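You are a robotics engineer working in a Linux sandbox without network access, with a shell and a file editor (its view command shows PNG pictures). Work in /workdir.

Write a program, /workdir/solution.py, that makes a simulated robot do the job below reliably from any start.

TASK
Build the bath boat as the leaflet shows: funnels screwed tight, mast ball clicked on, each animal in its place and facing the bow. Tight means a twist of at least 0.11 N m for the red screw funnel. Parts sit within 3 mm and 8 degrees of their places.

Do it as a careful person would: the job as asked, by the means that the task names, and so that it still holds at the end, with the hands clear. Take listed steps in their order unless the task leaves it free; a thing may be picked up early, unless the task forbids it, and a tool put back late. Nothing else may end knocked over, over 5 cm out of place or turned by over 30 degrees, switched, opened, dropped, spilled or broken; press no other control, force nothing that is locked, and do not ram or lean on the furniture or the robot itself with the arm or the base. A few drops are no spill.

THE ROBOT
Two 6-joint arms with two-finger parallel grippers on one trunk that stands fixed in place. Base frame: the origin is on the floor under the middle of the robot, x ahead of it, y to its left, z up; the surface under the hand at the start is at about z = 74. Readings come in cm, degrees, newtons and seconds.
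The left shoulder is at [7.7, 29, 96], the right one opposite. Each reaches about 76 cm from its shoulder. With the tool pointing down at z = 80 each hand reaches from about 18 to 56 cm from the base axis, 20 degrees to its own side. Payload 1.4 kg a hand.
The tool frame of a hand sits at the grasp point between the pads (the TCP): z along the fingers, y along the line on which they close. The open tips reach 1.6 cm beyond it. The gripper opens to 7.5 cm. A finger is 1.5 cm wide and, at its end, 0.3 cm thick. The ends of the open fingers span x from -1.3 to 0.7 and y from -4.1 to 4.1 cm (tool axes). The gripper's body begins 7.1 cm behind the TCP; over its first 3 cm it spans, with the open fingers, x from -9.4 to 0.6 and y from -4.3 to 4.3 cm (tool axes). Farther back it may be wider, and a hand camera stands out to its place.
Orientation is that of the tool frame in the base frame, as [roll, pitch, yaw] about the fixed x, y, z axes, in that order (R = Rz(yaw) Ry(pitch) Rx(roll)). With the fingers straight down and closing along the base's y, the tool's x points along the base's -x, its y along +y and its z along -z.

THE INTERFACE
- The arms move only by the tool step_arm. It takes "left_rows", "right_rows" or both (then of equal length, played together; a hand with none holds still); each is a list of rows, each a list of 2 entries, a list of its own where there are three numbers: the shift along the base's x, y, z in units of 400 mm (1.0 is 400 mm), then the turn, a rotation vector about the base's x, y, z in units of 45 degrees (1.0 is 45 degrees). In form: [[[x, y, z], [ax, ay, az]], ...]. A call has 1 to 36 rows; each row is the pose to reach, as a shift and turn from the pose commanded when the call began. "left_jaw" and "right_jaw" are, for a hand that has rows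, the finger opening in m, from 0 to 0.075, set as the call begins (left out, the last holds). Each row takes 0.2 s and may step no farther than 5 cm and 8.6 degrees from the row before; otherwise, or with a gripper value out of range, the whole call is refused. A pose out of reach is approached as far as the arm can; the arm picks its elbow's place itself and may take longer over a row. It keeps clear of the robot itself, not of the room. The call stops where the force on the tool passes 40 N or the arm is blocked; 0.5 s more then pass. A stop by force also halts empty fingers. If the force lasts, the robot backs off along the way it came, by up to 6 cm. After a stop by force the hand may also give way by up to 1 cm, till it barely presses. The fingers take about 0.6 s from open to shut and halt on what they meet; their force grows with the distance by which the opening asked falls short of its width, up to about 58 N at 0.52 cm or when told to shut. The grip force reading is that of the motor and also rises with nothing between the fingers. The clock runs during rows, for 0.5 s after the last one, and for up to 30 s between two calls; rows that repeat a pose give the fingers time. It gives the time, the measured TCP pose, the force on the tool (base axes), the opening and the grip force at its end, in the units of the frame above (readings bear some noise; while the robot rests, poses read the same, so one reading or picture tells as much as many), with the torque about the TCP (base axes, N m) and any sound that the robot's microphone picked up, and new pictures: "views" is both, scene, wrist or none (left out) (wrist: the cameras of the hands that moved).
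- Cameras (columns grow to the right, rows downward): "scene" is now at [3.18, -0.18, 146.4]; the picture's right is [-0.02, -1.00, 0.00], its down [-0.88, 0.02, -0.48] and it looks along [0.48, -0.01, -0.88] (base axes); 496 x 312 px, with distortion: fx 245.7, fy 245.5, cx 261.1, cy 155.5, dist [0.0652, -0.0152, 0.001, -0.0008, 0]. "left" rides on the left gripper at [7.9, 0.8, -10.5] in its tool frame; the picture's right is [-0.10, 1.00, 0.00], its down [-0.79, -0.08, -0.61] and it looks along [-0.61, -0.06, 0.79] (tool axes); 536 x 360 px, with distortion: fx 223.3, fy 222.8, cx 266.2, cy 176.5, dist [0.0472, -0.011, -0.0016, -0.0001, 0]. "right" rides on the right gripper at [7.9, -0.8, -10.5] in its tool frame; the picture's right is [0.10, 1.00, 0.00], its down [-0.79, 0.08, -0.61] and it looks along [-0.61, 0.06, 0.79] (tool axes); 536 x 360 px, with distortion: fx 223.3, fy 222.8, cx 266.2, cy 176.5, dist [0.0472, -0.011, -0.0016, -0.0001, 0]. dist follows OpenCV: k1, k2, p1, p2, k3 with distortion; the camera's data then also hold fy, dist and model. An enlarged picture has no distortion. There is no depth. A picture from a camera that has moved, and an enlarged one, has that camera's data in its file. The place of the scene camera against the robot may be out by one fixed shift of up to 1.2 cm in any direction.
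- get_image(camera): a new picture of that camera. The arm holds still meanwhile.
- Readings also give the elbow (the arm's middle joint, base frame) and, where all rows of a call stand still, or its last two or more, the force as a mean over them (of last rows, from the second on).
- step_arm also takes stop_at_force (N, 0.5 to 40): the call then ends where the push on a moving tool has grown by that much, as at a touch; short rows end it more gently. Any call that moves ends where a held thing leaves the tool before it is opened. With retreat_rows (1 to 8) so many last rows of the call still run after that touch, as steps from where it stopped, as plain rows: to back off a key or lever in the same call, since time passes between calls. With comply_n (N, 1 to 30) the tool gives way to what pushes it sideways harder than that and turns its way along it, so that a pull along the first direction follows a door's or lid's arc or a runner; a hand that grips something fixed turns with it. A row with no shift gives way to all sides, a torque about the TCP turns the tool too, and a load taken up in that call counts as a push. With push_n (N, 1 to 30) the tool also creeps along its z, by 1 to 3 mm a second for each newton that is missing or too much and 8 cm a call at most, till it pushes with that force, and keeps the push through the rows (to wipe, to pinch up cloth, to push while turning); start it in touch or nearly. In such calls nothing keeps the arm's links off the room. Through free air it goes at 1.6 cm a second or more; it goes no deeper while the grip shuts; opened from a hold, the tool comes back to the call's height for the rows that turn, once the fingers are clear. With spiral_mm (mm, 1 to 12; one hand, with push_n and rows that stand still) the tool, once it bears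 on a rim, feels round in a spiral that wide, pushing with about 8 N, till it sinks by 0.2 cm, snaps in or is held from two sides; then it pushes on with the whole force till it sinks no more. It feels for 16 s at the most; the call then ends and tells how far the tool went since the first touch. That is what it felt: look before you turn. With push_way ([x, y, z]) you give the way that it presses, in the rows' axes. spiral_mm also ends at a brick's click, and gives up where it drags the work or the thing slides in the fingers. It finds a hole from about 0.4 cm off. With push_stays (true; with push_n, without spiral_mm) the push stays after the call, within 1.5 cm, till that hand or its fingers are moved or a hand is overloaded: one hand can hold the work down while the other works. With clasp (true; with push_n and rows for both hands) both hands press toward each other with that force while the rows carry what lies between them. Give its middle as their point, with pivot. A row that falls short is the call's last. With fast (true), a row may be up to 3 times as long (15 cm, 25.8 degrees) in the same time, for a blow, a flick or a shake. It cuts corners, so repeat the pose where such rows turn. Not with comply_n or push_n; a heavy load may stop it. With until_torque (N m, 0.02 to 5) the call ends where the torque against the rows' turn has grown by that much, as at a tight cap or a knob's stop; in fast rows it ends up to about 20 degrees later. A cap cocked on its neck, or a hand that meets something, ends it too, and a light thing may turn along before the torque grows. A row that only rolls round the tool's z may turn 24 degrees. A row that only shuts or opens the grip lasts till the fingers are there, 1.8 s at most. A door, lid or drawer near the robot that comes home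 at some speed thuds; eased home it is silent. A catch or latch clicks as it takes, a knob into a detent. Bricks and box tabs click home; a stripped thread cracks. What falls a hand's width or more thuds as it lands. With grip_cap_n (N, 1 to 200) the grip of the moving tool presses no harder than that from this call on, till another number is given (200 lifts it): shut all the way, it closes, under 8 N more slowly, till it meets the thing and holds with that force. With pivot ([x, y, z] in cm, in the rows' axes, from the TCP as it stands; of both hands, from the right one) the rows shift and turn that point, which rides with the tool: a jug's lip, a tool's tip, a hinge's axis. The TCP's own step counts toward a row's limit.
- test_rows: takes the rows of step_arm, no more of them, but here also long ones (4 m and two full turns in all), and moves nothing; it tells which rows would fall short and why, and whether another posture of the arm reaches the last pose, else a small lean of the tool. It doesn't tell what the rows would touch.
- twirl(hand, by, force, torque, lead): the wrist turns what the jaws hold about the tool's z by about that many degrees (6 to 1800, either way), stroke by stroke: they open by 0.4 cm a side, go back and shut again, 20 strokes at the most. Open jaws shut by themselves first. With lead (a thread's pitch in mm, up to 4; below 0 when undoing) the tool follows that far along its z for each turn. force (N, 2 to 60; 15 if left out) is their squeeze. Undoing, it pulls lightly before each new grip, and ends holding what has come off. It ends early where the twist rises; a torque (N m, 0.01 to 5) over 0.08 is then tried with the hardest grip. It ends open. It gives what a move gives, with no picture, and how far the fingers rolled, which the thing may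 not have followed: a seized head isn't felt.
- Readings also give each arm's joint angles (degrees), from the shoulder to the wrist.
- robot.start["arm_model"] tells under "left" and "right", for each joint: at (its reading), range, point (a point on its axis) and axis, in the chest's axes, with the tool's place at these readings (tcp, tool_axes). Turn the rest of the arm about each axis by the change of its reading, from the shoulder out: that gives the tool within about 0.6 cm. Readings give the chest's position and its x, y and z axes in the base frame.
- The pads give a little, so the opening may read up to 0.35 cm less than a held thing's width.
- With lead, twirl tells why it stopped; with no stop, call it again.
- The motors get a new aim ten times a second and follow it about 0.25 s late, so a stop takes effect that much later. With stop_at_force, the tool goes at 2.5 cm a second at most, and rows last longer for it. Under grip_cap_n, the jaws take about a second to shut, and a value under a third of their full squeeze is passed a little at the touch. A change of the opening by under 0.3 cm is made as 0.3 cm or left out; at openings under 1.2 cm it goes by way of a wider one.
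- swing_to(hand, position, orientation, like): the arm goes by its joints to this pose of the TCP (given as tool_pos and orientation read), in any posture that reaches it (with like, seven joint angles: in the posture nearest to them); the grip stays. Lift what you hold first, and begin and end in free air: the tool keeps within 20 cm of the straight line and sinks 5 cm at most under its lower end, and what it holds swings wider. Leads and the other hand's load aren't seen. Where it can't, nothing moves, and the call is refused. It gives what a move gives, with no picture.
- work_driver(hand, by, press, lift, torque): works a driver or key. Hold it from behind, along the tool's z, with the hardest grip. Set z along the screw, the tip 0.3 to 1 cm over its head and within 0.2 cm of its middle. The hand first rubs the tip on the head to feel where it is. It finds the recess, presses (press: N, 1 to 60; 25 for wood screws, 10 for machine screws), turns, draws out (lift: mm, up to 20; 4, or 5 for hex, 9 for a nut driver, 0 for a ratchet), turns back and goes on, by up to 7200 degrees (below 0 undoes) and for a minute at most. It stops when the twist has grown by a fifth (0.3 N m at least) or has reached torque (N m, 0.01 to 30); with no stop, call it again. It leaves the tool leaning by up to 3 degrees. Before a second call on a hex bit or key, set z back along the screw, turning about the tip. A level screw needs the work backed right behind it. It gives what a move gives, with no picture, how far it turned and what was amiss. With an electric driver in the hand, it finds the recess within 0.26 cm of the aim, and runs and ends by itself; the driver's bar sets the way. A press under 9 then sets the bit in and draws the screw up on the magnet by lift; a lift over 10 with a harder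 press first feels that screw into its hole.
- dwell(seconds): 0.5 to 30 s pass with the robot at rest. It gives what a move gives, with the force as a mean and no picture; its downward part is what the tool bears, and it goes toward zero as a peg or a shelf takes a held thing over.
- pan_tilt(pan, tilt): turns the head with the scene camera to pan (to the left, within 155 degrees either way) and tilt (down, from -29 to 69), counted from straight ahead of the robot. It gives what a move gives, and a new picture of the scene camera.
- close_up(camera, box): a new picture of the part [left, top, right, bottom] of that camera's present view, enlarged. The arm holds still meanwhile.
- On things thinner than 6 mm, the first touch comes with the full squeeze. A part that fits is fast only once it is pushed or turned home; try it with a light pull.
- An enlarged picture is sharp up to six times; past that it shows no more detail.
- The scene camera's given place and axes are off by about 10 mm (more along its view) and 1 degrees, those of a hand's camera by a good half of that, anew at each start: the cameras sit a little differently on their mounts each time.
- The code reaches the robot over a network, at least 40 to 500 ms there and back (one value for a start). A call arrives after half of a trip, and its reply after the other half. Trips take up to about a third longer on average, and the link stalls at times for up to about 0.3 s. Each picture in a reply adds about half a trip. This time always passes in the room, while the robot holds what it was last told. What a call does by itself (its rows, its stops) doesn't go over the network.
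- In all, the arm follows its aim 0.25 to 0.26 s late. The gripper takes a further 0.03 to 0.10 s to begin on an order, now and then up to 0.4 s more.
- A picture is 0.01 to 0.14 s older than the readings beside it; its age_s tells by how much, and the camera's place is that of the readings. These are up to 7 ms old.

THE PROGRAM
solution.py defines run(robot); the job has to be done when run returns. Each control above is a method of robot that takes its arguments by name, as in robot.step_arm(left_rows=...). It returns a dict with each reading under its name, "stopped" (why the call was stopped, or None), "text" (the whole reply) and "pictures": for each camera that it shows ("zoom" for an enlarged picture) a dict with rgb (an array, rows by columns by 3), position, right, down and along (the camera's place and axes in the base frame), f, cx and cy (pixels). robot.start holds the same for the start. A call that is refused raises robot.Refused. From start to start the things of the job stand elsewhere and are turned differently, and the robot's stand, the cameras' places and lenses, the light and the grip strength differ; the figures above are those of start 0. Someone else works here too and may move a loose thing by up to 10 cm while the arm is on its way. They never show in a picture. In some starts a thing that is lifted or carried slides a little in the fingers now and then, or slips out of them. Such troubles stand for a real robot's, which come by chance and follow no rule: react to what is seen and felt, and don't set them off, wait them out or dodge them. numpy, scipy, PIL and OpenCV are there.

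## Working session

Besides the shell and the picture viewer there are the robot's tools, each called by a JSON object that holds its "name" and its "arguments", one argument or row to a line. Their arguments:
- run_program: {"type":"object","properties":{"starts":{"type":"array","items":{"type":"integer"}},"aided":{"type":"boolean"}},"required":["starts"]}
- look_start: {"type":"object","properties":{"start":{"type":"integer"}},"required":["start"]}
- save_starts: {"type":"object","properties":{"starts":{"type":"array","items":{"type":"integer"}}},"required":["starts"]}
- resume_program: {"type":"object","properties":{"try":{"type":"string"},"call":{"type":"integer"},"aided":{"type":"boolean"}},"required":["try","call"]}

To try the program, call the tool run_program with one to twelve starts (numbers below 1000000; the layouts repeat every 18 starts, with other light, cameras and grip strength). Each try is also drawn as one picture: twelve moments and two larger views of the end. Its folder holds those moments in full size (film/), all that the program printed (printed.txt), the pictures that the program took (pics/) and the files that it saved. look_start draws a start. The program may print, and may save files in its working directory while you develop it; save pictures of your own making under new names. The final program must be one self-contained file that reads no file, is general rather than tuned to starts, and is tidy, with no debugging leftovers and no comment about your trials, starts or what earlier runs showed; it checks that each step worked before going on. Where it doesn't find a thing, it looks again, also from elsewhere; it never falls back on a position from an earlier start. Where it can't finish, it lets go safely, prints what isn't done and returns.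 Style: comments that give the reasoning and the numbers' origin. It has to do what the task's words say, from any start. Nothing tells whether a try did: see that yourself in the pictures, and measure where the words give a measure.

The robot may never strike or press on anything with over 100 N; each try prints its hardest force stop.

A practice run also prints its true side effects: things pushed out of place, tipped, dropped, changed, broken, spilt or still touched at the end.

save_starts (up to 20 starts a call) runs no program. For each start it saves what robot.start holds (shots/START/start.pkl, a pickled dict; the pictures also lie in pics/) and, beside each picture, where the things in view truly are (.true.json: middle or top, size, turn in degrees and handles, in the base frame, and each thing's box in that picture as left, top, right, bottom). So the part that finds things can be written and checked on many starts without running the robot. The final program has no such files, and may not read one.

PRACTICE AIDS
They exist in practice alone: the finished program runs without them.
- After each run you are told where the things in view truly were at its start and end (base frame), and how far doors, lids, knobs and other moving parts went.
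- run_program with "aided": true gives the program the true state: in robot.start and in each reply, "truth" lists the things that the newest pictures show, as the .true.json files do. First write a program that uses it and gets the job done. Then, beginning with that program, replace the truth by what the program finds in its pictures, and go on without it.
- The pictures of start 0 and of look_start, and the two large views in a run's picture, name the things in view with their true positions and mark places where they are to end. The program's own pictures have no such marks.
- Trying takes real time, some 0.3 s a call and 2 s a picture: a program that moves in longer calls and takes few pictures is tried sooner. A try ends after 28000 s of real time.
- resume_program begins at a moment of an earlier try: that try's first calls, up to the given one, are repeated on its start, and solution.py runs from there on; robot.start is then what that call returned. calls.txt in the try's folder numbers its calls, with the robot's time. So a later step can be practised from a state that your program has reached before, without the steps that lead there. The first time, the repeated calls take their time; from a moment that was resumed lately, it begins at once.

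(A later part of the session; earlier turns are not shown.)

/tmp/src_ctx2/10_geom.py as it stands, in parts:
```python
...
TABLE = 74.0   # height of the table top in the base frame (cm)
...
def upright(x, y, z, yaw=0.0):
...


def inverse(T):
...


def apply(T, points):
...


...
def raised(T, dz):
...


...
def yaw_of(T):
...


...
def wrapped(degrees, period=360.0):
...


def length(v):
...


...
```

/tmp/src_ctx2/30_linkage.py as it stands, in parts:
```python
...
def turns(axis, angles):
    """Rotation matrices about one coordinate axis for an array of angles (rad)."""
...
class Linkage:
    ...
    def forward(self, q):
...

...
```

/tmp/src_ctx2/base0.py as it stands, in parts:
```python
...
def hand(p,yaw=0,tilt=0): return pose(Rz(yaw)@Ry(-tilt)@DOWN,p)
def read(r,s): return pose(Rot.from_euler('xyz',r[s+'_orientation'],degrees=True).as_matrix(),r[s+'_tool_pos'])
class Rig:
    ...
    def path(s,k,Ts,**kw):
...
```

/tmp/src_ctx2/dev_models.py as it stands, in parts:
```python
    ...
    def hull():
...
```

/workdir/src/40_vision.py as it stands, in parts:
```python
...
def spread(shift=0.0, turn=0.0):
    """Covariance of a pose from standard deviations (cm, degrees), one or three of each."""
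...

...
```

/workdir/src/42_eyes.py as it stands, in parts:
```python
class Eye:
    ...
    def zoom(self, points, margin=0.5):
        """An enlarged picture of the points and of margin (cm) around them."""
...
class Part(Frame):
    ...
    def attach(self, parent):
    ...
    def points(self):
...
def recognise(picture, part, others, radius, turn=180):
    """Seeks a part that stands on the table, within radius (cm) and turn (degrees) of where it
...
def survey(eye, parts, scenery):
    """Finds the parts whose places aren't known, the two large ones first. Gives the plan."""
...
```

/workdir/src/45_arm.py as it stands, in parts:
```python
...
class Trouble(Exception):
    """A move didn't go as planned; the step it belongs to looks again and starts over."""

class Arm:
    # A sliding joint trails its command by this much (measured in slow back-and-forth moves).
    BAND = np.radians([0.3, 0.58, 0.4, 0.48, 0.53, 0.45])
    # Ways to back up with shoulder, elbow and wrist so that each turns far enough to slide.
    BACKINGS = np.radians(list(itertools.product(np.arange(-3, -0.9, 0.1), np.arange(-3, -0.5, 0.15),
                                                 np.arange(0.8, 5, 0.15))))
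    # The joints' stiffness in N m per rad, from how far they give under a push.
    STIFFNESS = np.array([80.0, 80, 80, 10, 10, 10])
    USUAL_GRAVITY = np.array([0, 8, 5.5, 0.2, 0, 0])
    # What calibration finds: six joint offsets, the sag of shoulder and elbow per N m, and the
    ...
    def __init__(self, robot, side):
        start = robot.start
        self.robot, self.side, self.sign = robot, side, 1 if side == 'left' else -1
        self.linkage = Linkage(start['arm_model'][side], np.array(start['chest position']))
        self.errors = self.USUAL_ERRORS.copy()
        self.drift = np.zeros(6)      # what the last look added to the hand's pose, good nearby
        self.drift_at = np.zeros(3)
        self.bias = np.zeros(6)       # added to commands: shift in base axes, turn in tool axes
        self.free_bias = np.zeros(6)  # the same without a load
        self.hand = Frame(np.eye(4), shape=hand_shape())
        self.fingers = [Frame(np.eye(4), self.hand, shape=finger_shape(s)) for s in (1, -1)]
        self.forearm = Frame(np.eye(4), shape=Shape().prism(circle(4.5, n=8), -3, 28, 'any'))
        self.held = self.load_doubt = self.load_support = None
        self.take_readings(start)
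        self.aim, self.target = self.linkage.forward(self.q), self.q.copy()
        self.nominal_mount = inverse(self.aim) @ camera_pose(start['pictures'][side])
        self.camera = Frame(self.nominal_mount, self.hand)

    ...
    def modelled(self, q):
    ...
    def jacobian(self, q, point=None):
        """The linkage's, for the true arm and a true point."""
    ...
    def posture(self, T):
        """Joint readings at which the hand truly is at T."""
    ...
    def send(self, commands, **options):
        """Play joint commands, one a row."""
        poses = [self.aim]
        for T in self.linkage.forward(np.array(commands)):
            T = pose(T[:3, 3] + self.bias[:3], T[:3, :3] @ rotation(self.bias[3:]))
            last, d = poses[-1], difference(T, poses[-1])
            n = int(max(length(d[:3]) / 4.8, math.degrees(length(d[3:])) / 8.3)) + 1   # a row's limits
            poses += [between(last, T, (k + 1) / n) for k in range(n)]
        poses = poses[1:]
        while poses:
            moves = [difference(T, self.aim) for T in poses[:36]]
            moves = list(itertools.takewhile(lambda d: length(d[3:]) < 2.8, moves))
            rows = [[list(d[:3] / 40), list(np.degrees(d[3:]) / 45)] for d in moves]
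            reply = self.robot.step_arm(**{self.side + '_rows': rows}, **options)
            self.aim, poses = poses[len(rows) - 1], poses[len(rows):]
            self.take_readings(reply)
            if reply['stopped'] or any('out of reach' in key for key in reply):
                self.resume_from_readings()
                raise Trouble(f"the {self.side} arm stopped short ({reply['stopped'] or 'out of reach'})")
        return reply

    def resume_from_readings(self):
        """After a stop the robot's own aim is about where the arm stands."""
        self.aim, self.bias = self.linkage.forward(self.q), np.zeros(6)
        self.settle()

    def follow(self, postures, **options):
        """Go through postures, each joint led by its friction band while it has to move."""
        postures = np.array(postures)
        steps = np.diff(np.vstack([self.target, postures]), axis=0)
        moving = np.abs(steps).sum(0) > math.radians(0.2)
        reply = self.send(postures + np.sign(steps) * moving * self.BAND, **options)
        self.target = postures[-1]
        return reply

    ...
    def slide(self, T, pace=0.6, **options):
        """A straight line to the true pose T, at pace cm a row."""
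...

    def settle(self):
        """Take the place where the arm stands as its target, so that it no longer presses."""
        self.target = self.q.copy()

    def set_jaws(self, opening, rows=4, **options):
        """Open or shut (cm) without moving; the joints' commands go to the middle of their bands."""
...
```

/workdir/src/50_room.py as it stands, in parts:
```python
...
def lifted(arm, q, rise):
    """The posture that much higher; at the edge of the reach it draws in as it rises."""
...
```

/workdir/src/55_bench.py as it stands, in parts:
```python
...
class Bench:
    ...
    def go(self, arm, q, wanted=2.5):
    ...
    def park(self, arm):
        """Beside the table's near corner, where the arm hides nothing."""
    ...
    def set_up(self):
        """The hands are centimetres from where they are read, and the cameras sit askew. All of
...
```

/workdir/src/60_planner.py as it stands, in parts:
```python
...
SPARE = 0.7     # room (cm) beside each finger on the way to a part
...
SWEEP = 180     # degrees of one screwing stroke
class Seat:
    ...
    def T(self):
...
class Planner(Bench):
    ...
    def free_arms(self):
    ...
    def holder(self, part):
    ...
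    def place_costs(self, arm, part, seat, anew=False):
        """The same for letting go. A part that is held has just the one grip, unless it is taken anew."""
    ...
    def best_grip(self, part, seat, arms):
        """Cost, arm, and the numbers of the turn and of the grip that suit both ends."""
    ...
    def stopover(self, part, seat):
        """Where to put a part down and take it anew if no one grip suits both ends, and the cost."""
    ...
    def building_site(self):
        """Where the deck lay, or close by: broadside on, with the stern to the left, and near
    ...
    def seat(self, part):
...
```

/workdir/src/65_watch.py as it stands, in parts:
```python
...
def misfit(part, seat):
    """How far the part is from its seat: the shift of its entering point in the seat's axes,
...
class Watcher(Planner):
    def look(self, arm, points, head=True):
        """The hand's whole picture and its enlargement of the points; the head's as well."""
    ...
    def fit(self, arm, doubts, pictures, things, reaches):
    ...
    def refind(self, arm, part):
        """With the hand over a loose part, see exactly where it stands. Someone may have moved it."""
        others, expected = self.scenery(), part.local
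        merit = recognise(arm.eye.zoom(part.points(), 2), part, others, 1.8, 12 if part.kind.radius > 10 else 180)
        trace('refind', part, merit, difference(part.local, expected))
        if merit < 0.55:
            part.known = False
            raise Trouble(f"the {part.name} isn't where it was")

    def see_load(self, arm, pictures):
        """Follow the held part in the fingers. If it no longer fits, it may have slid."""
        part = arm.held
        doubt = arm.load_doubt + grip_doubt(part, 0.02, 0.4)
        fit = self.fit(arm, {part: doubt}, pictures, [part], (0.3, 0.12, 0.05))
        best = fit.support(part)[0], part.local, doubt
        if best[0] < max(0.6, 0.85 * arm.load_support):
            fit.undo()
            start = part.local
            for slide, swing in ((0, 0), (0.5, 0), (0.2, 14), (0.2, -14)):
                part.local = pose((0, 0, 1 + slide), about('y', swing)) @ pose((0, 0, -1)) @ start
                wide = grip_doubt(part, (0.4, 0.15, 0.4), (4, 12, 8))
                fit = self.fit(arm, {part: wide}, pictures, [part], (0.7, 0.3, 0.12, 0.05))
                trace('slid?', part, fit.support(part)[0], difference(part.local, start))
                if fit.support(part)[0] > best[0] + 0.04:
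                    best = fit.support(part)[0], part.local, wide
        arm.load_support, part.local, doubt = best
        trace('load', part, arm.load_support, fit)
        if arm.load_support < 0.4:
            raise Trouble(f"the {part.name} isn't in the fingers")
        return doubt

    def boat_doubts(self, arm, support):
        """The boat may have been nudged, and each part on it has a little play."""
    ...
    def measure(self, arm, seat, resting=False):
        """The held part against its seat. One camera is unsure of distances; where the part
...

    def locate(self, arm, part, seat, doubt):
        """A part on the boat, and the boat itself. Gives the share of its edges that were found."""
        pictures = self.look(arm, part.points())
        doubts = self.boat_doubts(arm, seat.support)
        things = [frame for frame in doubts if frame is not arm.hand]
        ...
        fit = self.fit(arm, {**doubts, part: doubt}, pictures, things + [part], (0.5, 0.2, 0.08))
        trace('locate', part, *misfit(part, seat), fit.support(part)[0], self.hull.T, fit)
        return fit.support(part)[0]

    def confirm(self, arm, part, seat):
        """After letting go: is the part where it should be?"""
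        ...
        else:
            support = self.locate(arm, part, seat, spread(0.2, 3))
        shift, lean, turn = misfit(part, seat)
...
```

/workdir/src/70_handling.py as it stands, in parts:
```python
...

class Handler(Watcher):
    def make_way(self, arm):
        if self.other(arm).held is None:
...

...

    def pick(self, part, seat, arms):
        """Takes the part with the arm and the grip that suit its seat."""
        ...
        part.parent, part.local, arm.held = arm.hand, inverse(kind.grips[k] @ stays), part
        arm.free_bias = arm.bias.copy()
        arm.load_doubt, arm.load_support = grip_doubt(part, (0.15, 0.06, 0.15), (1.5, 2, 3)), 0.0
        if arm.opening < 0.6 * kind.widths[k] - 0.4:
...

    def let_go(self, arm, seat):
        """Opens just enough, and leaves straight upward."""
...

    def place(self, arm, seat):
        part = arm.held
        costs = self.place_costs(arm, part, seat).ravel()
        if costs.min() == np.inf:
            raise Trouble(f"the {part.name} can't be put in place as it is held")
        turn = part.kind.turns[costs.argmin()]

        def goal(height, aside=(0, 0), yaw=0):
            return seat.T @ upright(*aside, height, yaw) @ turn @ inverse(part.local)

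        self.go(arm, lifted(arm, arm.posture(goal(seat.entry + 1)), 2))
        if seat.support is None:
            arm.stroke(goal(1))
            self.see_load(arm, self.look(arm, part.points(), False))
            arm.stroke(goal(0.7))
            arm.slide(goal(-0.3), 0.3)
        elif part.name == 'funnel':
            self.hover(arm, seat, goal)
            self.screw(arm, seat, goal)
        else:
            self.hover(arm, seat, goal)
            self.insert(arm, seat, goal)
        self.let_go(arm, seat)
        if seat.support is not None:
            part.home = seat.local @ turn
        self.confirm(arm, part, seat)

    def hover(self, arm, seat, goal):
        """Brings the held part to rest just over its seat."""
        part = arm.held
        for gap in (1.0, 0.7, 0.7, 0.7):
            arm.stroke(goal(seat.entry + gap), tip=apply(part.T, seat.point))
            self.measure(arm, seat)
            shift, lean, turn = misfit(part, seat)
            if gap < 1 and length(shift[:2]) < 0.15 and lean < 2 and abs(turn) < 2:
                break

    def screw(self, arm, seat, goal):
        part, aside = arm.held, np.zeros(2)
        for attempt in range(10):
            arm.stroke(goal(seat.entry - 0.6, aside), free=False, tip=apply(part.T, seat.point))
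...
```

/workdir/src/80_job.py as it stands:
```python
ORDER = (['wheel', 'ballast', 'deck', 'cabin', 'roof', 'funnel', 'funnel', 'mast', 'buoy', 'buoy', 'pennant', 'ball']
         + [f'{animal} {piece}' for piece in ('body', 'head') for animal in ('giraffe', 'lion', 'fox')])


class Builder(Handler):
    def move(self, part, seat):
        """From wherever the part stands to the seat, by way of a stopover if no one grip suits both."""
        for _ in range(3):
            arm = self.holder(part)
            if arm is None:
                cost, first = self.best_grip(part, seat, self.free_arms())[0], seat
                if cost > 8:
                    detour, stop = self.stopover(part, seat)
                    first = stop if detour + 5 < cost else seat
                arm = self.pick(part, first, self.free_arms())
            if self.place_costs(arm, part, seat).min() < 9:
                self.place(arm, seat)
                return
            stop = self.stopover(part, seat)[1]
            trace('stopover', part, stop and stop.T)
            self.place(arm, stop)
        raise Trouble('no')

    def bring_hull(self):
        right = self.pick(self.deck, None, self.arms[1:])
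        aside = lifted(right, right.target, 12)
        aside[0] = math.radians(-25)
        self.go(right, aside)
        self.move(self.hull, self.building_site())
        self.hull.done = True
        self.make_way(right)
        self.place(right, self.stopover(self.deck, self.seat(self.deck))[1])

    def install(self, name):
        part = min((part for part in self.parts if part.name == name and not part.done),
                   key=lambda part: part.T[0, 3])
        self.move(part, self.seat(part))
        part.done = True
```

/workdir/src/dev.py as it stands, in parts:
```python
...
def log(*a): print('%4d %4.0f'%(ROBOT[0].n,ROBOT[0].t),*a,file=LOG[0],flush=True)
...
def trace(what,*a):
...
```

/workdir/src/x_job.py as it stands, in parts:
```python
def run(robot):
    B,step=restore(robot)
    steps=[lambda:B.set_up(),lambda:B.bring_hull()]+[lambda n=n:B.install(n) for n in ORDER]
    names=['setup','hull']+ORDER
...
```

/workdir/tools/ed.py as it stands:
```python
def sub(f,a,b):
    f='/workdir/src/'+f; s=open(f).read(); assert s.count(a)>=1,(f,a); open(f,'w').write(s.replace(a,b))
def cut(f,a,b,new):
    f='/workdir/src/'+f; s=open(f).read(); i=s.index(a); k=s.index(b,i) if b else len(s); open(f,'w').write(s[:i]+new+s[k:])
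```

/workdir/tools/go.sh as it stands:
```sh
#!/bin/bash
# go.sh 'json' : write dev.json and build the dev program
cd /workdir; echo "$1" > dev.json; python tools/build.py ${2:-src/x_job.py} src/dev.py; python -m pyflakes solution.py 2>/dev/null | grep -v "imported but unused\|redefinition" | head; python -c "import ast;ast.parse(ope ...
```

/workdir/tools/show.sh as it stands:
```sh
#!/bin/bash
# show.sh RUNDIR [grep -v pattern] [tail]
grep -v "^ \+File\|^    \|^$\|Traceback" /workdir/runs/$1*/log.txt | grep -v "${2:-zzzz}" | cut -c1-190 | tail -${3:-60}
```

```bash
cd /workdir
cat > /tmp/e.py <<'E'
import sys; sys.path.insert(0,'tools')
from ed import *
# arm: stops, bearing down
sub('45_arm.py','''class Arm:
''','''class Stopped(Trouble):
    """The robot ended a call early."""


class Arm:
''')
sub('45_arm.py','raise Trouble(f"the {self.side} arm stopped short','raise Stopped(f"the {self.side} arm stopped short')
sub('45_arm.py',"        self.aim, self.bias = self.linkage.forward(self.q), np.zeros(6)\n","        self.aim = self.linkage.forward(self.q)\n")
sub('45_arm.py','''    def follow(self, postures, **options):
        """Go through postures, each joint led by its friction band while it has to move."""
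''','''    def bearing(self, force):
        """What the joints' commands need on top for the TCP to bear straight down with that
        force (N). Simply aiming below the work would also push it sideways."""
        return -force / 100 * self.jacobian(self.q)[2] / self.STIFFNESS

    def follow(self, postures, force=0.0, **options):
        """Go through postures, each joint led by its friction band while it has to move."""
''')
sub('45_arm.py',"self.send(postures + np.sign(steps) * moving * self.BAND, **options)","self.send(postures + np.sign(steps) * moving * self.BAND + self.bearing(force), **options)")
sub('45_arm.py',"    def settle(self):","""    def bear(self, forces):
        \"\"\"Bears down where the hand stands, with one force a row.\"\"\"
        return self.send([self.target + self.bearing(force) for force in forces])

    def settle(self):""")
sub('45_arm.py',"self.held = self.load_doubt = self.load_support = None","self.held = self.load_doubt = self.load_support = self.load_width = None")
# watch
sub('65_watch.py',"""    def locate(self, arm, part, seat, doubt):""","""    def locate(self, arm, part, doubt):""")
sub('65_watch.py',"""        pictures = self.look(arm, part.points())
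        doubts = self.boat_doubts(arm, seat.support)""","""        pictures = self.look(arm, part.points())
        doubts = self.boat_doubts(arm, part.parent)""")
sub('65_watch.py',"trace('locate', part, *misfit(part, seat), fit.support(part)[0], self.hull.T, fit)","trace('locate', part, part.local, fit.support(part)[0], 'hull', fit.support(self.hull)[0], self.hull.T, fit)")
sub('65_watch.py',"self.locate(arm, part, seat, spread(0.2, 3))","self.locate(arm, part, spread(0.2, 3))")
sub('65_watch.py',"""        merit = recognise(arm.eye.zoom(part.points(), 2), part, others, 1.8, 12 if part.kind.radius > 10 else 180)
""","""        if part.parent is None:
            merit = recognise(arm.eye.zoom(part.points(), 2), part, others, 1.8, 12 if part.kind.radius > 10 else 180)
        else:
            merit = self.locate(arm, part, spread(0.2, 3))
""")
cut('70_handling.py',"class Handler","    def make_way","""PITCH = 0.2          # of the funnels' thread (cm), from how far they sink with each turn
THREAD = 1.2         # and its length
TIGHT = 0.2          # N m: nearly twice what is asked, since the twist is read only roughly
ROLL_FRICTION = 0.08  # what the wrist's torque reads while it turns freely


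class Handler(Watcher):
""")
sub('70_handling.py',"        arm.free_bias = arm.bias.copy()\n","        arm.free_bias, arm.load_width = arm.bias.copy(), arm.opening\n")
cut('70_handling.py',"    def place(self","zzzz" and None,'''    def place(self, arm, seat):
        part = arm.held
        costs = self.place_costs(arm, part, seat).ravel()
        if costs.min() == np.inf:
            raise Trouble(f"the {part.name} can't be put in place as it is held")
        turn = part.kind.turns[costs.argmin()]

        def goal(height, aside=(0, 0), yaw=0):
            """The hand's pose with the part that far over its seat."""
            return seat.T @ upright(*aside, height, yaw) @ turn @ inverse(part.local)

        self.make_way(arm)
        self.go(arm, lifted(arm, arm.posture(goal(seat.entry + 1)), 2))
        if seat.support is None:
            arm.stroke(goal(1))
            self.see_load(arm, self.look(arm, part.points(), False))
            arm.stroke(goal(0.7))
            arm.slide(goal(-0.3), 0.3)
        else:
            part.home = seat.local @ turn
            self.hover(arm, seat, goal)
            {'funnel': self.screw, 'ball': self.click}.get(part.name, self.insert)(arm, seat, goal)
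        self.let_go(arm, seat)
        self.confirm(arm, part, seat)

    def hover(self, arm, seat, goal):
        """Brings the held part to rest just over its seat."""
        part = arm.held
        for gap in (1.0, 0.7, 0.7, 0.7):
            arm.stroke(goal(seat.entry + gap), tip=apply(part.T, seat.point))
            self.measure(arm, seat)
            shift, lean, turn = misfit(part, seat)
            if gap < 1 and length(shift[:2]) < 0.15 and lean < 2 and abs(turn) < 2:
                break

    def enter(self, arm, seat, goal, entered):
        """Comes down, with 2 N at most, till the part has entered. A miss leaves it resting on
        the rim, where it is measured to aim better. Gives the aim that worked."""
        part, aside = arm.held, np.zeros(2)
        for attempt in range(16):
            # The cameras may be half a millimetre out, so later tries feel round their aim.
            probe = 0.03 * math.sqrt(max(attempt - 2, 0)) * np.array([math.cos(2.4 * attempt), math.sin(2.4 * attempt)])
            arm.stroke(goal(seat.entry - 0.6, aside + probe), free=False, tip=apply(part.T, seat.point))
            trace('try', part, attempt, *misfit(part, seat), 'entry', seat.entry, 'aside', aside, probe)
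            if misfit(part, seat)[0][2] > seat.entry - 0.36:
                self.measure(arm, seat, resting=True)
            shift = misfit(part, seat)[0]
            if entered(shift):
                return aside + probe
            aside -= np.clip(0.55 * (shift[:2] - probe), -0.15, 0.15)
        raise Trouble(f"the {part.name} doesn't find its place")

    def insert(self, arm, seat, goal):
        aside = self.enter(arm, seat, goal, lambda shift: shift[2] < seat.entry - 0.36)
        arm.slide(goal(seat.fall or -0.4, aside), 0.4)
        trace('down', arm.held, *misfit(arm.held, seat))

    def click(self, arm, seat, goal):
        """Presses the ball on, harder and harder till it is heard to take."""
        self.enter(arm, seat, goal, lambda shift: length(shift[:2]) < 0.1)
        arm.settle()
        arm.set_jaws(0, 3, grip_cap_n=200)
        for force in range(4, 33, 4):
            reply = arm.bear([force - 2, force, force])
            trace('press', force, arm.force, *misfit(arm.held, seat), np.degrees(arm.q - arm.target).round(1))
            if 'click' in reply['text']:
                break
        arm.bear(np.linspace(force, 0, 5))
        self.measure(arm, seat)

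    def screw(self, arm, seat, goal):
        """Runs the funnel down in half turns of the hand, then tightens it."""
        part, height = arm.held, THREAD
        self.enter(arm, seat, goal, lambda shift: length(shift[:2]) < 0.08)

        def turn(angles, **options):
            arm.follow([arm.posture(goal(height + PITCH * angle / 360, yaw=angle)) for angle in angles], **options)

        for stroke in range(24):
            yaw, seated = yaw_of(arm.hand.T), False
            try:   # slowly near the end, where the stop comes a quarter of a second late
                turn(np.linspace(0, -SWEEP, 24 if height > 0.3 else 46)[1:], force=1.5, until_torque=0.06)
            except Stopped:
                seated = True
            angle = wrapped(yaw_of(arm.hand.T) - yaw + 90) - 90
            grip = part.local
            part.parent, part.local = seat.support, raised(seat.local, height + PITCH * angle / 360)
            support = self.locate(arm, part, spread((0.03, 0.03, 0.06), (0.5, 0.5, 0.01)))
            height, part.parent, part.local = misfit(part, seat)[0][2], arm.hand, grip
            trace('turn', angle, 'twist', arm.twist, 'height', height)
            arm.settle()
            arm.set_jaws(arm.load_width + 2 * SPARE)
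            turn(np.linspace(angle, 0, 24))
            arm.stroke(goal(height))
            arm.settle()
            arm.set_jaws(0, 6, grip_cap_n=40 if seated else 12)
            # The boat would turn along at 0.13 N m; 10 N from above hold it for three times that.
            if seated and height < 0.25:
                arm.bear([3, 6, 10])
                twists = [0]
                for angle in range(-3, -90, -3):
                    turn([angle + 1.5, angle], force=10)
                    twists.append(arm.twist - ROLL_FRICTION)
                    trace('tighten', angle, arm.twist, arm.force, np.degrees(arm.q - arm.target).round(1))
                    if min(twists[-2:]) > TIGHT:
                        arm.settle()
                        arm.bear([6, 3, 0])
                        return
                raise Trouble("the funnel doesn't get tight")
        raise Trouble("the funnel doesn't go down")
''')
open('/workdir/src/80_job.py','w').write('''ORDER = (['wheel', 'ballast', 'deck', 'cabin', 'roof', 'funnel', 'funnel', 'mast', 'buoy', 'buoy', 'pennant', 'ball']
         + [f'{animal} {piece}' for piece in ('body', 'head') for animal in ('giraffe', 'lion', 'fox')])


class Builder(Handler):
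    def move(self, part, seat):
        """From wherever the part stands to the seat, by way of a stopover if no one grip suits both."""
        for _ in range(4):
            arm = self.holder(part)
            if arm is None:
                cost, first = self.best_grip(part, seat, self.free_arms())[0], seat
                if cost > 8:
                    detour, stop = self.stopover(part, seat)
                    first = stop if detour + 5 < cost else seat
                arm = self.pick(part, first, self.free_arms())
            cost = self.place_costs(arm, part, seat).min()
            detour, stop = self.stopover(part, seat) if cost > 9 else (np.inf, None)
            if cost < detour + 5 or stop is None:
                return self.place(arm, seat)
            trace('stopover', part, stop.T, cost, detour)
            self.place(arm, stop)
        raise Trouble(f'no grip brings the {part.name} to its place')

    def recover(self):
        """Back off, see what the hands still hold, and look for whatever is lost."""
        for arm in self.arms:
            part = arm.held
            if part is not None and (arm.opening < 0.6 * arm.load_width or not part.known):
                part.attach(None)
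                part.known, arm.held, arm.bias = False, None, arm.free_bias
                arm.set_jaws(arm.load_width + 2 * SPARE)
            if arm.hand.T[2, 3] < TABLE + 22:
                arm.slide(arm.modelled(lifted(arm, arm.target, 3)))
        if not all(part.known for part in self.parts):
            for arm in self.arms:
                self.park(arm)
            self.survey()

    def persist(self, step):
        """Repeats a step till it has worked."""
        for attempt in range(4):
            try:
                if attempt:
                    self.recover()
                return step()
            except Trouble as trouble:
                trace('TROUBLE', trouble)
                last = trouble
        raise last

    def bring_hull(self):
        right = self.holder(self.deck) or self.pick(self.deck, None, self.arms[1:])
        aside = lifted(right, right.target, 12)
        aside[0] = math.radians(-25)
        self.go(right, aside)
        self.move(self.hull, self.building_site())
        self.hull.done = True
        self.make_way(right)
        self.place(right, self.stopover(self.deck, self.seat(self.deck))[1])

    def install(self, name):
        parts = [part for part in self.parts if part.name == name and not part.done and part.known]
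        if not parts:
            raise Trouble(f"the {name} isn't to be seen")
        part = min(parts, key=lambda part: (part.parent is None, part.T[0, 3]))
        self.move(part, self.seat(part))
        part.done = True
''')
sub('65_watch.py',"""        if arm.load_support < 0.4:
""","""        if arm.load_support < 0.4:
            part.known = False
""")
sub('x_job.py',"[lambda:B.set_up(),lambda:B.bring_hull()]+[lambda n=n:B.install(n) for n in ORDER]","[lambda:B.set_up(),lambda:B.persist(B.bring_hull)]+[lambda n=n:B.persist(lambda:B.install(n)) for n in ORDER]")
E
python /tmp/e.py; tools/go.sh '{"skip":["funnel"]}'
cat > tools/sum.sh <<'E'
#!/bin/bash
# sum.sh RUN : one-line-per-step summary of all starts of a run
for d in /workdir/runs/$1_*; do echo "## $d"; python - $d <<'P'
import sys,re
L=open(sys.argv[1]+'/log.txt').read().split('\n'); out=[]; cur=None
for l in L:
    w=l.split()
    if '=====' in l: cur=[' '.join(w[4:]),0,0,[]]; out.append(cur)
    elif cur is None: continue
    elif len(w)>2 and w[2]=='try': cur[1]+=1
    elif len(w)>2 and w[2]=='stopover': cur[2]+=1
    elif 'TROUBLE' in l or 'Error' in l or 'REPLY' in l: cur[3].append('@'+w[0]+' '+' '.join(w[3:] if 'Error' not in l else w)[:90])
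print('; '.join('%s%s%s%s'%(n,' t%d'%t if t>1 else '',' s%d'%s if s else '',' '+str(e) if e else '') for n,t,s,e in out if t>1 or s or e), '| last:',out[-1][0] if out else '',L[-2] if len(L)>1 else '')
P
done
E
chmod +x tools/sum.sh
```

```text
(no output)
```

{"name": "run_program", "arguments": {
  "starts": [2,4,9]
}}

```text
start 2: the program ran to its end; ended at 612 s after 406 calls; force stops 0; side effects: none; picture: runs/022_start2/film.png
truly, at the start (base frame, cm): blue boat hull middle [51.8, -6.9, 80.1], turned -94.0 degrees; steel ballast bar middle [27.6, 24.1, 74.8], turned -97.0 degrees; cream boat deck middle [35.4, -5.9, 75.4], turned -82.0 degrees; white boat cabin middle [33.8, 32.5, 76.0], turned -16.0 degrees; green cabin roof middle [37.1, 21.5, 74.5], turned 35.0 degrees; brown boat mast middle [39.4, -37.2, 80.3], turned -83.0 degrees; striped lifebuoy middle [38.8, -43.4, 74.6], turned 113.0 degrees; striped lifebuoy middle [66.0, -27.5, 74.6], turned -107.0 degrees; yellow pennant middle [37.1, -31.1, 75.5], turned -140.0 degrees; giraffe body middle [45.5, -45.0, 77.4], turned -128.0 degrees; giraffe head middle [48.1, -57.9, 75.8], turned 165.0 degrees; lion body middle [48.4, -28.3, 76.3], turned 144.0 degrees; lion head middle [68.5, -35.1, 75.8], turned 3.0 degrees; fox body middle [51.2, -34.5, 76.3], turned 91.0 degrees; fox head middle [28.6, -41.1, 75.7], turned 52.0 degrees; red screw funnel middle [45.6, 14.1, 75.8], turned 12.0 degrees
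truly, at the end (base frame, cm): blue boat hull middle [34.4, -1.9, 80.1], turned -90.0 degrees; red paddle wheel middle [34.2, 12.7, 77.3], turned -90.0 degrees; cream boat deck middle [34.3, -4.2, 79.9], turned -90.0 degrees; white boat cabin middle [34.4, 3.3, 81.9], turned -90.0 degrees; green cabin roof middle [34.3, 3.3, 84.4], turned -90.0 degrees; brown boat mast middle [34.4, -9.0, 85.2], turned -38.0 degrees; striped lifebuoy middle [34.3, -9.0, 81.1], turned -172.0 degrees; striped lifebuoy middle [66.0, -27.5, 74.6], turned -107.0 degrees; yellow pennant middle [40.5, -23.9, 75.5], turned -136.0 degrees; lion body middle [48.4, -28.3, 76.3], turned 144.0 degrees; lion head middle [68.5, -35.1, 75.8], turned 3.0 degrees; fox body middle [51.2, -34.5, 76.3], turned 91.0 degrees; fox head middle [28.6, -41.1, 75.7], turned 52.0 degrees; red screw funnel middle [45.6, 14.1, 75.8], turned 12.0 degrees; red screw funnel middle [46.2, 25.1, 75.8], turned -148.0 degrees; red mast ball middle [58.8, 16.4, 74.9], turned 163.0 degrees
<run_path>.Trouble: the buoy isn't where it was

start 4: the program ran to its end; ended at 239 s after 164 calls; force stops 0; side effects: boat lion on the floor; picture: runs/022_start4/film.png
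truly, at the start (base frame, cm): blue boat hull middle [64.1, 3.7, 80.1], turned -180.0 degrees; steel ballast bar middle [68.1, 32.7, 74.8], turned 60.0 degrees; red paddle wheel middle [33.9, 26.0, 76.1], turned -10.0 degrees; cream boat deck middle [38.8, 5.0, 75.4], turned -90.0 degrees; white boat cabin middle [60.1, 24.2, 76.0], turned -25.0 degrees; green cabin roof middle [49.4, 39.8, 74.5], turned -65.0 degrees; brown boat mast middle [37.2, -20.9, 80.3], turned -104.0 degrees; striped lifebuoy middle [35.7, -35.4, 74.6], turned -80.0 degrees; striped lifebuoy middle [52.6, -31.2, 74.6], turned -163.0 degrees; yellow pennant middle [61.3, -40.1, 75.5], turned 52.0 degrees; giraffe body middle [49.8, -10.4, 77.4], turned -150.0 degrees; giraffe head middle [44.0, -22.4, 75.8], turned -167.0 degrees; lion body middle [50.2, -43.5, 76.3], turned -132.0 degrees; lion head middle [45.4, -15.8, 75.8], turned -169.0 degrees; fox body middle [62.4, -9.2, 76.3], turned -78.0 degrees; fox head middle [61.4, -16.6, 75.7], turned -100.0 degrees
truly, at the end (base frame, cm): blue boat hull middle [35.3, -1.8, 80.1], turned -90.0 degrees; steel ballast bar middle [68.1, 32.7, 74.8], turned 60.0 degrees; red paddle wheel middle [33.9, 26.0, 76.1], turned -10.0 degrees; cream boat deck middle [46.8, -38.2, 75.4], turned 103.0 degrees; white boat cabin middle [60.1, 24.2, 76.0], turned -25.0 degrees; green cabin roof middle [49.4, 39.8, 74.5], turned -65.0 degrees; brown boat mast middle [37.2, -20.9, 80.3], turned -104.0 degrees; striped lifebuoy middle [35.7, -35.4, 74.6], turned -80.0 degrees; striped lifebuoy middle [53.6, -30.7, 74.6], turned -149.0 degrees; yellow pennant middle [61.3, -40.1, 75.5], turned 52.0 degrees; giraffe body middle [49.8, -10.4, 77.4], turned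 -150.0 degrees; giraffe head middle [44.0, -22.4, 75.8], turned -167.0 degrees; lion head middle [45.4, -15.8, 75.8], turned -169.0 degrees; fox body middle [62.4, -9.2, 76.3], turned -78.0 degrees; fox head middle [61.4, -16.6, 75.7], turned -100.0 degrees; red screw funnel middle [49.8, 50.9, 75.8], turned 128.0 degrees
<run_path>.Trouble: the deck isn't where it was

start 9: the program ran to its end; ended at 743 s after 532 calls; force stops 0; side effects: boat ball is still touched; picture: runs/022_start9/film.png
truly, at the start (base frame, cm): blue boat hull middle [53.8, -16.2, 80.1], turned -90.0 degrees; steel ballast bar middle [34.9, 6.5, 74.8], turned -162.0 degrees; red paddle wheel middle [49.4, 8.1, 76.1], turned 105.0 degrees; cream boat deck middle [37.0, -14.8, 75.4], turned -88.0 degrees; white boat cabin middle [45.6, 25.2, 76.0], turned -104.0 degrees; green cabin roof middle [36.3, 18.3, 74.5], turned 97.0 degrees; brown boat mast middle [42.2, -52.1, 80.3], turned -76.0 degrees; striped lifebuoy middle [60.2, -61.1, 74.6], turned -62.0 degrees; striped lifebuoy middle [47.8, -43.6, 74.6], turned -2.0 degrees; yellow pennant middle [59.0, -39.7, 75.5], turned 80.0 degrees; giraffe body middle [40.9, -35.2, 77.4], turned -103.0 degrees; giraffe head middle [67.7, -9.1, 75.8], turned 48.0 degrees; lion body middle [47.8, -51.2, 76.3], turned 176.0 degrees; lion head middle [66.3, -24.5, 75.8], turned 80.0 degrees; fox body middle [45.1, -60.0, 76.3], turned 24.0 degrees; fox head middle [55.0, -45.7, 75.7], turned 9.0 degrees
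truly, at the end (base frame, cm): blue boat hull middle [34.1, -14.3, 80.1], turned -89.0 degrees; cream boat deck middle [34.3, -16.6, 79.9], turned -88.0 degrees; brown boat mast middle [34.5, -21.4, 85.3], turned -31.0 degrees; striped lifebuoy middle [34.7, -21.5, 82.3], turned -121.0 degrees; striped lifebuoy middle [34.5, -21.4, 81.1], turned -107.0 degrees; yellow pennant middle [33.0, -21.7, 88.9], turned 17.0 degrees; giraffe body middle [40.9, -35.2, 77.4], turned -103.0 degrees; giraffe head middle [67.7, -9.1, 75.8], turned 48.0 degrees; lion body middle [47.8, -51.2, 76.3], turned 176.0 degrees; lion head middle [66.3, -24.5, 75.8], turned 80.0 degrees; fox body middle [45.1, -60.0, 76.3], turned 24.0 degrees; fox head middle [55.0, -45.7, 75.7], turned 9.0 degrees; red screw funnel middle [68.4, 1.9, 75.8], turned 155.0 degrees; red screw funnel middle [55.6, 22.8, 75.8], turned 150.0 degrees; red mast ball middle [34.2, -21.2, 91.6], turned 96.0 degrees
<run_path>.Stopped: the left arm stopped short (stopped in row 3 (left hand): the arm was blocked; the commanded pose is now the measured one)
```

```bash
cd /workdir; ls runs | tail -3; for r in 022 023 024; do tools/sum.sh $r 2>/dev/null; done
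```

```text
022_start2
022_start4
022_start9
## /workdir/runs/022_start2
wheel s1; ballast t5; buoy ["@379 the buoy isn't where it was", "@388 the buoy isn't where it was", "@397 the buoy isn't where it was", "@406 the buoy isn't where it was"] | last: buoy  406  612 end, real 696 s
## /workdir/runs/022_start4
hull ['@136 heard: thud', '@136 the right arm stopped short (stopped in row 7 (right hand): the held thing left the tool; ', "@146 the deck isn't where it was", "@155 the deck isn't where it was", "@164 the deck isn't where it was"] | last: hull  164  239 end, real 282 s
## /workdir/runs/022_start9
ballast t4; roof t2; ball t16 ["@431 the ball isn't in the fingers", '@472 the left arm stopped short (stopped in row 3 (left hand): the arm was blocked; the command', '@489 the left arm stopped short (stopped in row 3 (left hand): the arm was blocked; the command', '@532 the left arm stopped short (stopped in row 3 (left hand): the arm was blocked; the command'] | last: ball  532  744 end, real 871 s
## /workdir/runs/023_*
## /workdir/runs/024_*
```

```bash
cd /workdir; tools/show.sh 022_start4 "stroke" 40 | cut -c1-170; sed -n '/===== 9/,$p' runs/022_start2/log.txt | grep -v "stroke\| load \|File\|^    " | cut -c1-150
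```

```text
  45   26 mount left [ 0.01 -0.    0.08] [ 0.1  0.3 -0.3] 0.76
  45   26 mount left [ 0.01 -0.    0.08] [ 0.1  0.3 -0.3] 0.75
  74   78 mount right [-0.47  0.02 -0.16] [-0.2 -0.2 -0.1] 0.87
  74   78 mount right [-0.47  0.02 -0.16] [-0.2 -0.2 -0.1] 0.87
  74   78 mount right [-0.47  0.02 -0.16] [-0.2 -0.2 -0.1] 0.86
  95  117 adjust [0.1 0.3 0.2 0.1 0.2 0.2 0.3 0.1 0.2 0.1 0.1 0.2 0.5 0.1] [-0.18  0.    0.52  1.85 -2.26  1.43  0.03  0.06 -0.12 -0.23  0.04  0.05 -0.12] [ 0.29  0.22  0
  95  117 head [-0.32 -0.3  -1.38] [ 0.3 -0.3 -0.2] 0.92 0.93
  95  117 check mm hull [-10   3] ballast [-12   2] wheel [-10   2] deck [-10   2] cabin [-11   3] roof [-12   2] mast [-8  1] buoy [-8  0] buoy [-8  1] pennant [-7  2] g
  95  117 CHECKPOINT 1 call 95
  95  117 ===== 1 hull
  99  126 refind deck 0.84 [-0.16  0.12 -0.  ] [ 0.   0.  -0.1]
 103  133 grip deck right 0.03 tilt 0.00 miss [-0.18 -0.08 -0.23] width 0.45 0.43 [ 58.  56.  54.  64.  -2. -31.]
 106  134 load deck 0.84
 111  152 refind hull 0.75 [ 0.37 -0.09  0.  ] [ 0.  -0.   0.2]
 115  160 grip hull left 4.77 tilt 50.03 miss [-0.34 -0.06 -0.16] width 1.00 0.90 [-19.  66.  34.  30.  21.  15.]
 118  162 load hull 0.68
 123  174 load hull 0.71
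 130  182 confirm hull [0.14 0.12 0.01] 0.03 0.19 0.91
 135  197 slid? deck 0.90 [-0.52 -0.6  -0.74] [ 16.5 -17.2   0.4]
 135  197 slid? deck 0.40 [-0.52 -0.55 -0.39] [ 11.1 -12.5   0.2]
 135  197 slid? deck 0.91 [-0.52 -0.6  -0.73] [ 16.6 -17.2   0.5]
 135  197 slid? deck 0.91 [-0.52 -0.6  -0.73] [ 16.5 -17.2   0.5]
 135  197 load deck 0.90
 136  200   REPLY heard: thud
 136  200   STOPPED stopped in row 7 (right hand): the held thing left the tool; the commanded pose is now the measured one
 136  200 TROUBLE the right arm stopped short (stopped in row 7 (right hand): the held thing left the tool; the commanded pose is now the measured one)
 142  206 survey  MISSING []
 142  206 survey  MISSING []
 146  214 refind deck 0.49 [-0.04 -0.68  0.  ] [ 0.  -0.   0.1]
 146  214 TROUBLE the deck isn't where it was
 151  219 survey  MISSING []
 151  219 survey  MISSING []
 155  226 refind deck 0.54 [-0.05 -0.68  0.  ] [ 0. -0.  0.]
 155  226 TROUBLE the deck isn't where it was
 160  231 survey  MISSING []
 160  231 survey  MISSING []
 164  239 refind deck 0.45 [-0.05 -0.67  0.  ] [ 0.  -0.   0.1]
 164  239 TROUBLE the deck isn't where it was
<run_path>.Trouble: the deck isn't where it was
 164  239 end, real 282 s
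 320  468 ===== 9 mast
 325  482 refind mast 0.85 [-0.2  -0.03  0.  ] [-0.  0. -0.]
 329  492 grip mast right 0.00 tilt 0.04 miss [ 0.06  0.05 -0.05] width 1.00 0.87 [-13.  31.  88.  58.  -1.   1.]
 337  501 measure mast [ 0.02 -0.05  1.85] 0.73 0.00 ['0.84', '0.92', '0.55'] drift [ 0.05  0.01 -0.01] [ 0.1 -0.1 -0.1]
 341  504 measure mast [-0.06 -0.02  1.55] 0.17 0.00 ['0.85', '0.91', '0.55'] drift [-0.03 -0.02 -0.04] [-0.1 -0.1 -0.1]
 342  507 try mast 0 [ 0.04 -0.12  0.28] 0.17 0.00 entry 0.90 aside [0. 0.] [0. 0.]
 343  508 down mast [-0.05 -0.01 -0.02] 0.09 0.00
 348  513 locate mast [4.78 0.03 0.53] y120.1 l0.1 0.83 hull 0.80 [33.81 -3.93 74.  ] y-90.0 l0.0
 348  513 confirm mast [-0.02  0.03  0.01] 0.05 0.00 0.83
 348  513 CHECKPOINT 10 call 348
 348  513 ===== 10 buoy
 352  524 refind buoy 0.65 [-0.13  0.02  0.  ] [-0.  0.  0.]
 356  531 grip buoy right 2.02 tilt 12.00 miss [ 0.01 -0.01  0.02] width 3.75 3.61 [-34.  43.  87.  54. -11.  55.]
 364  541 measure buoy [ 0.15 -0.03 12.11] 1.04 0.00 ['0.76', '0.78', '0.88', '0.91'] drift [ 0.08  0.05 -0.08] [-0.3 -0.4 -0.1]
 368  544 measure buoy [-0.   -0.01 11.95] 0.38 0.00 ['0.78', '0.73', '0.89', '0.80'] drift [ 0.14  0.05 -0.08] [-0.2 -0.5 -0.1]
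 369  547 try buoy 0 [-0.13  0.02 10.55] 0.20 0.00 entry 11.26 aside [0. 0.] [0. 0.]
 370  554 down buoy [ 0.01  0.15 -0.02] 0.21 0.00
 375  557 locate buoy [-0.04  0.04  1.54] y-60.3 l5.2 0.64 hull 0.88 [33.83 -3.92 74.  ] y-89.6 l0.0
 375  557 confirm buoy [-0.04  0.04  0.1 ] 5.21 0.00 0.64
 375  557 CHECKPOINT 11 call 375
 375  557 ===== 11 buoy
 379  566 refind buoy 0.48 [ 0.07 -0.04  0.  ] [-0. -0.  0.]
 379  566 TROUBLE the buoy isn't where it was
 383  573 survey  MISSING ['buoy']
 384  573 survey buoy 0.68 MISSING []
 388  581 refind buoy 0.48 [ 0.12 -0.06  0.  ] [ 0. -0. -0.]
 388  581 TROUBLE the buoy isn't where it was
 392  588 survey  MISSING ['buoy']
 393  588 survey buoy 0.65 MISSING []
 397  596 refind buoy 0.43 [ 0.17 -0.05  0.  ] [-0. -0.  0.]
 397  596 TROUBLE the buoy isn't where it was
 401  603 survey  MISSING ['buoy']
 402  603 survey buoy 0.69 MISSING []
 406  612 refind buoy 0.48 [ 0.03 -0.03  0.  ] [-0. -0. -0.]
 406  612 TROUBLE the buoy isn't where it was
 406  612 Traceback (most recent call last):
<run_path>.Trouble: the buoy isn't where it was

 406  612 end, real 696 s
```

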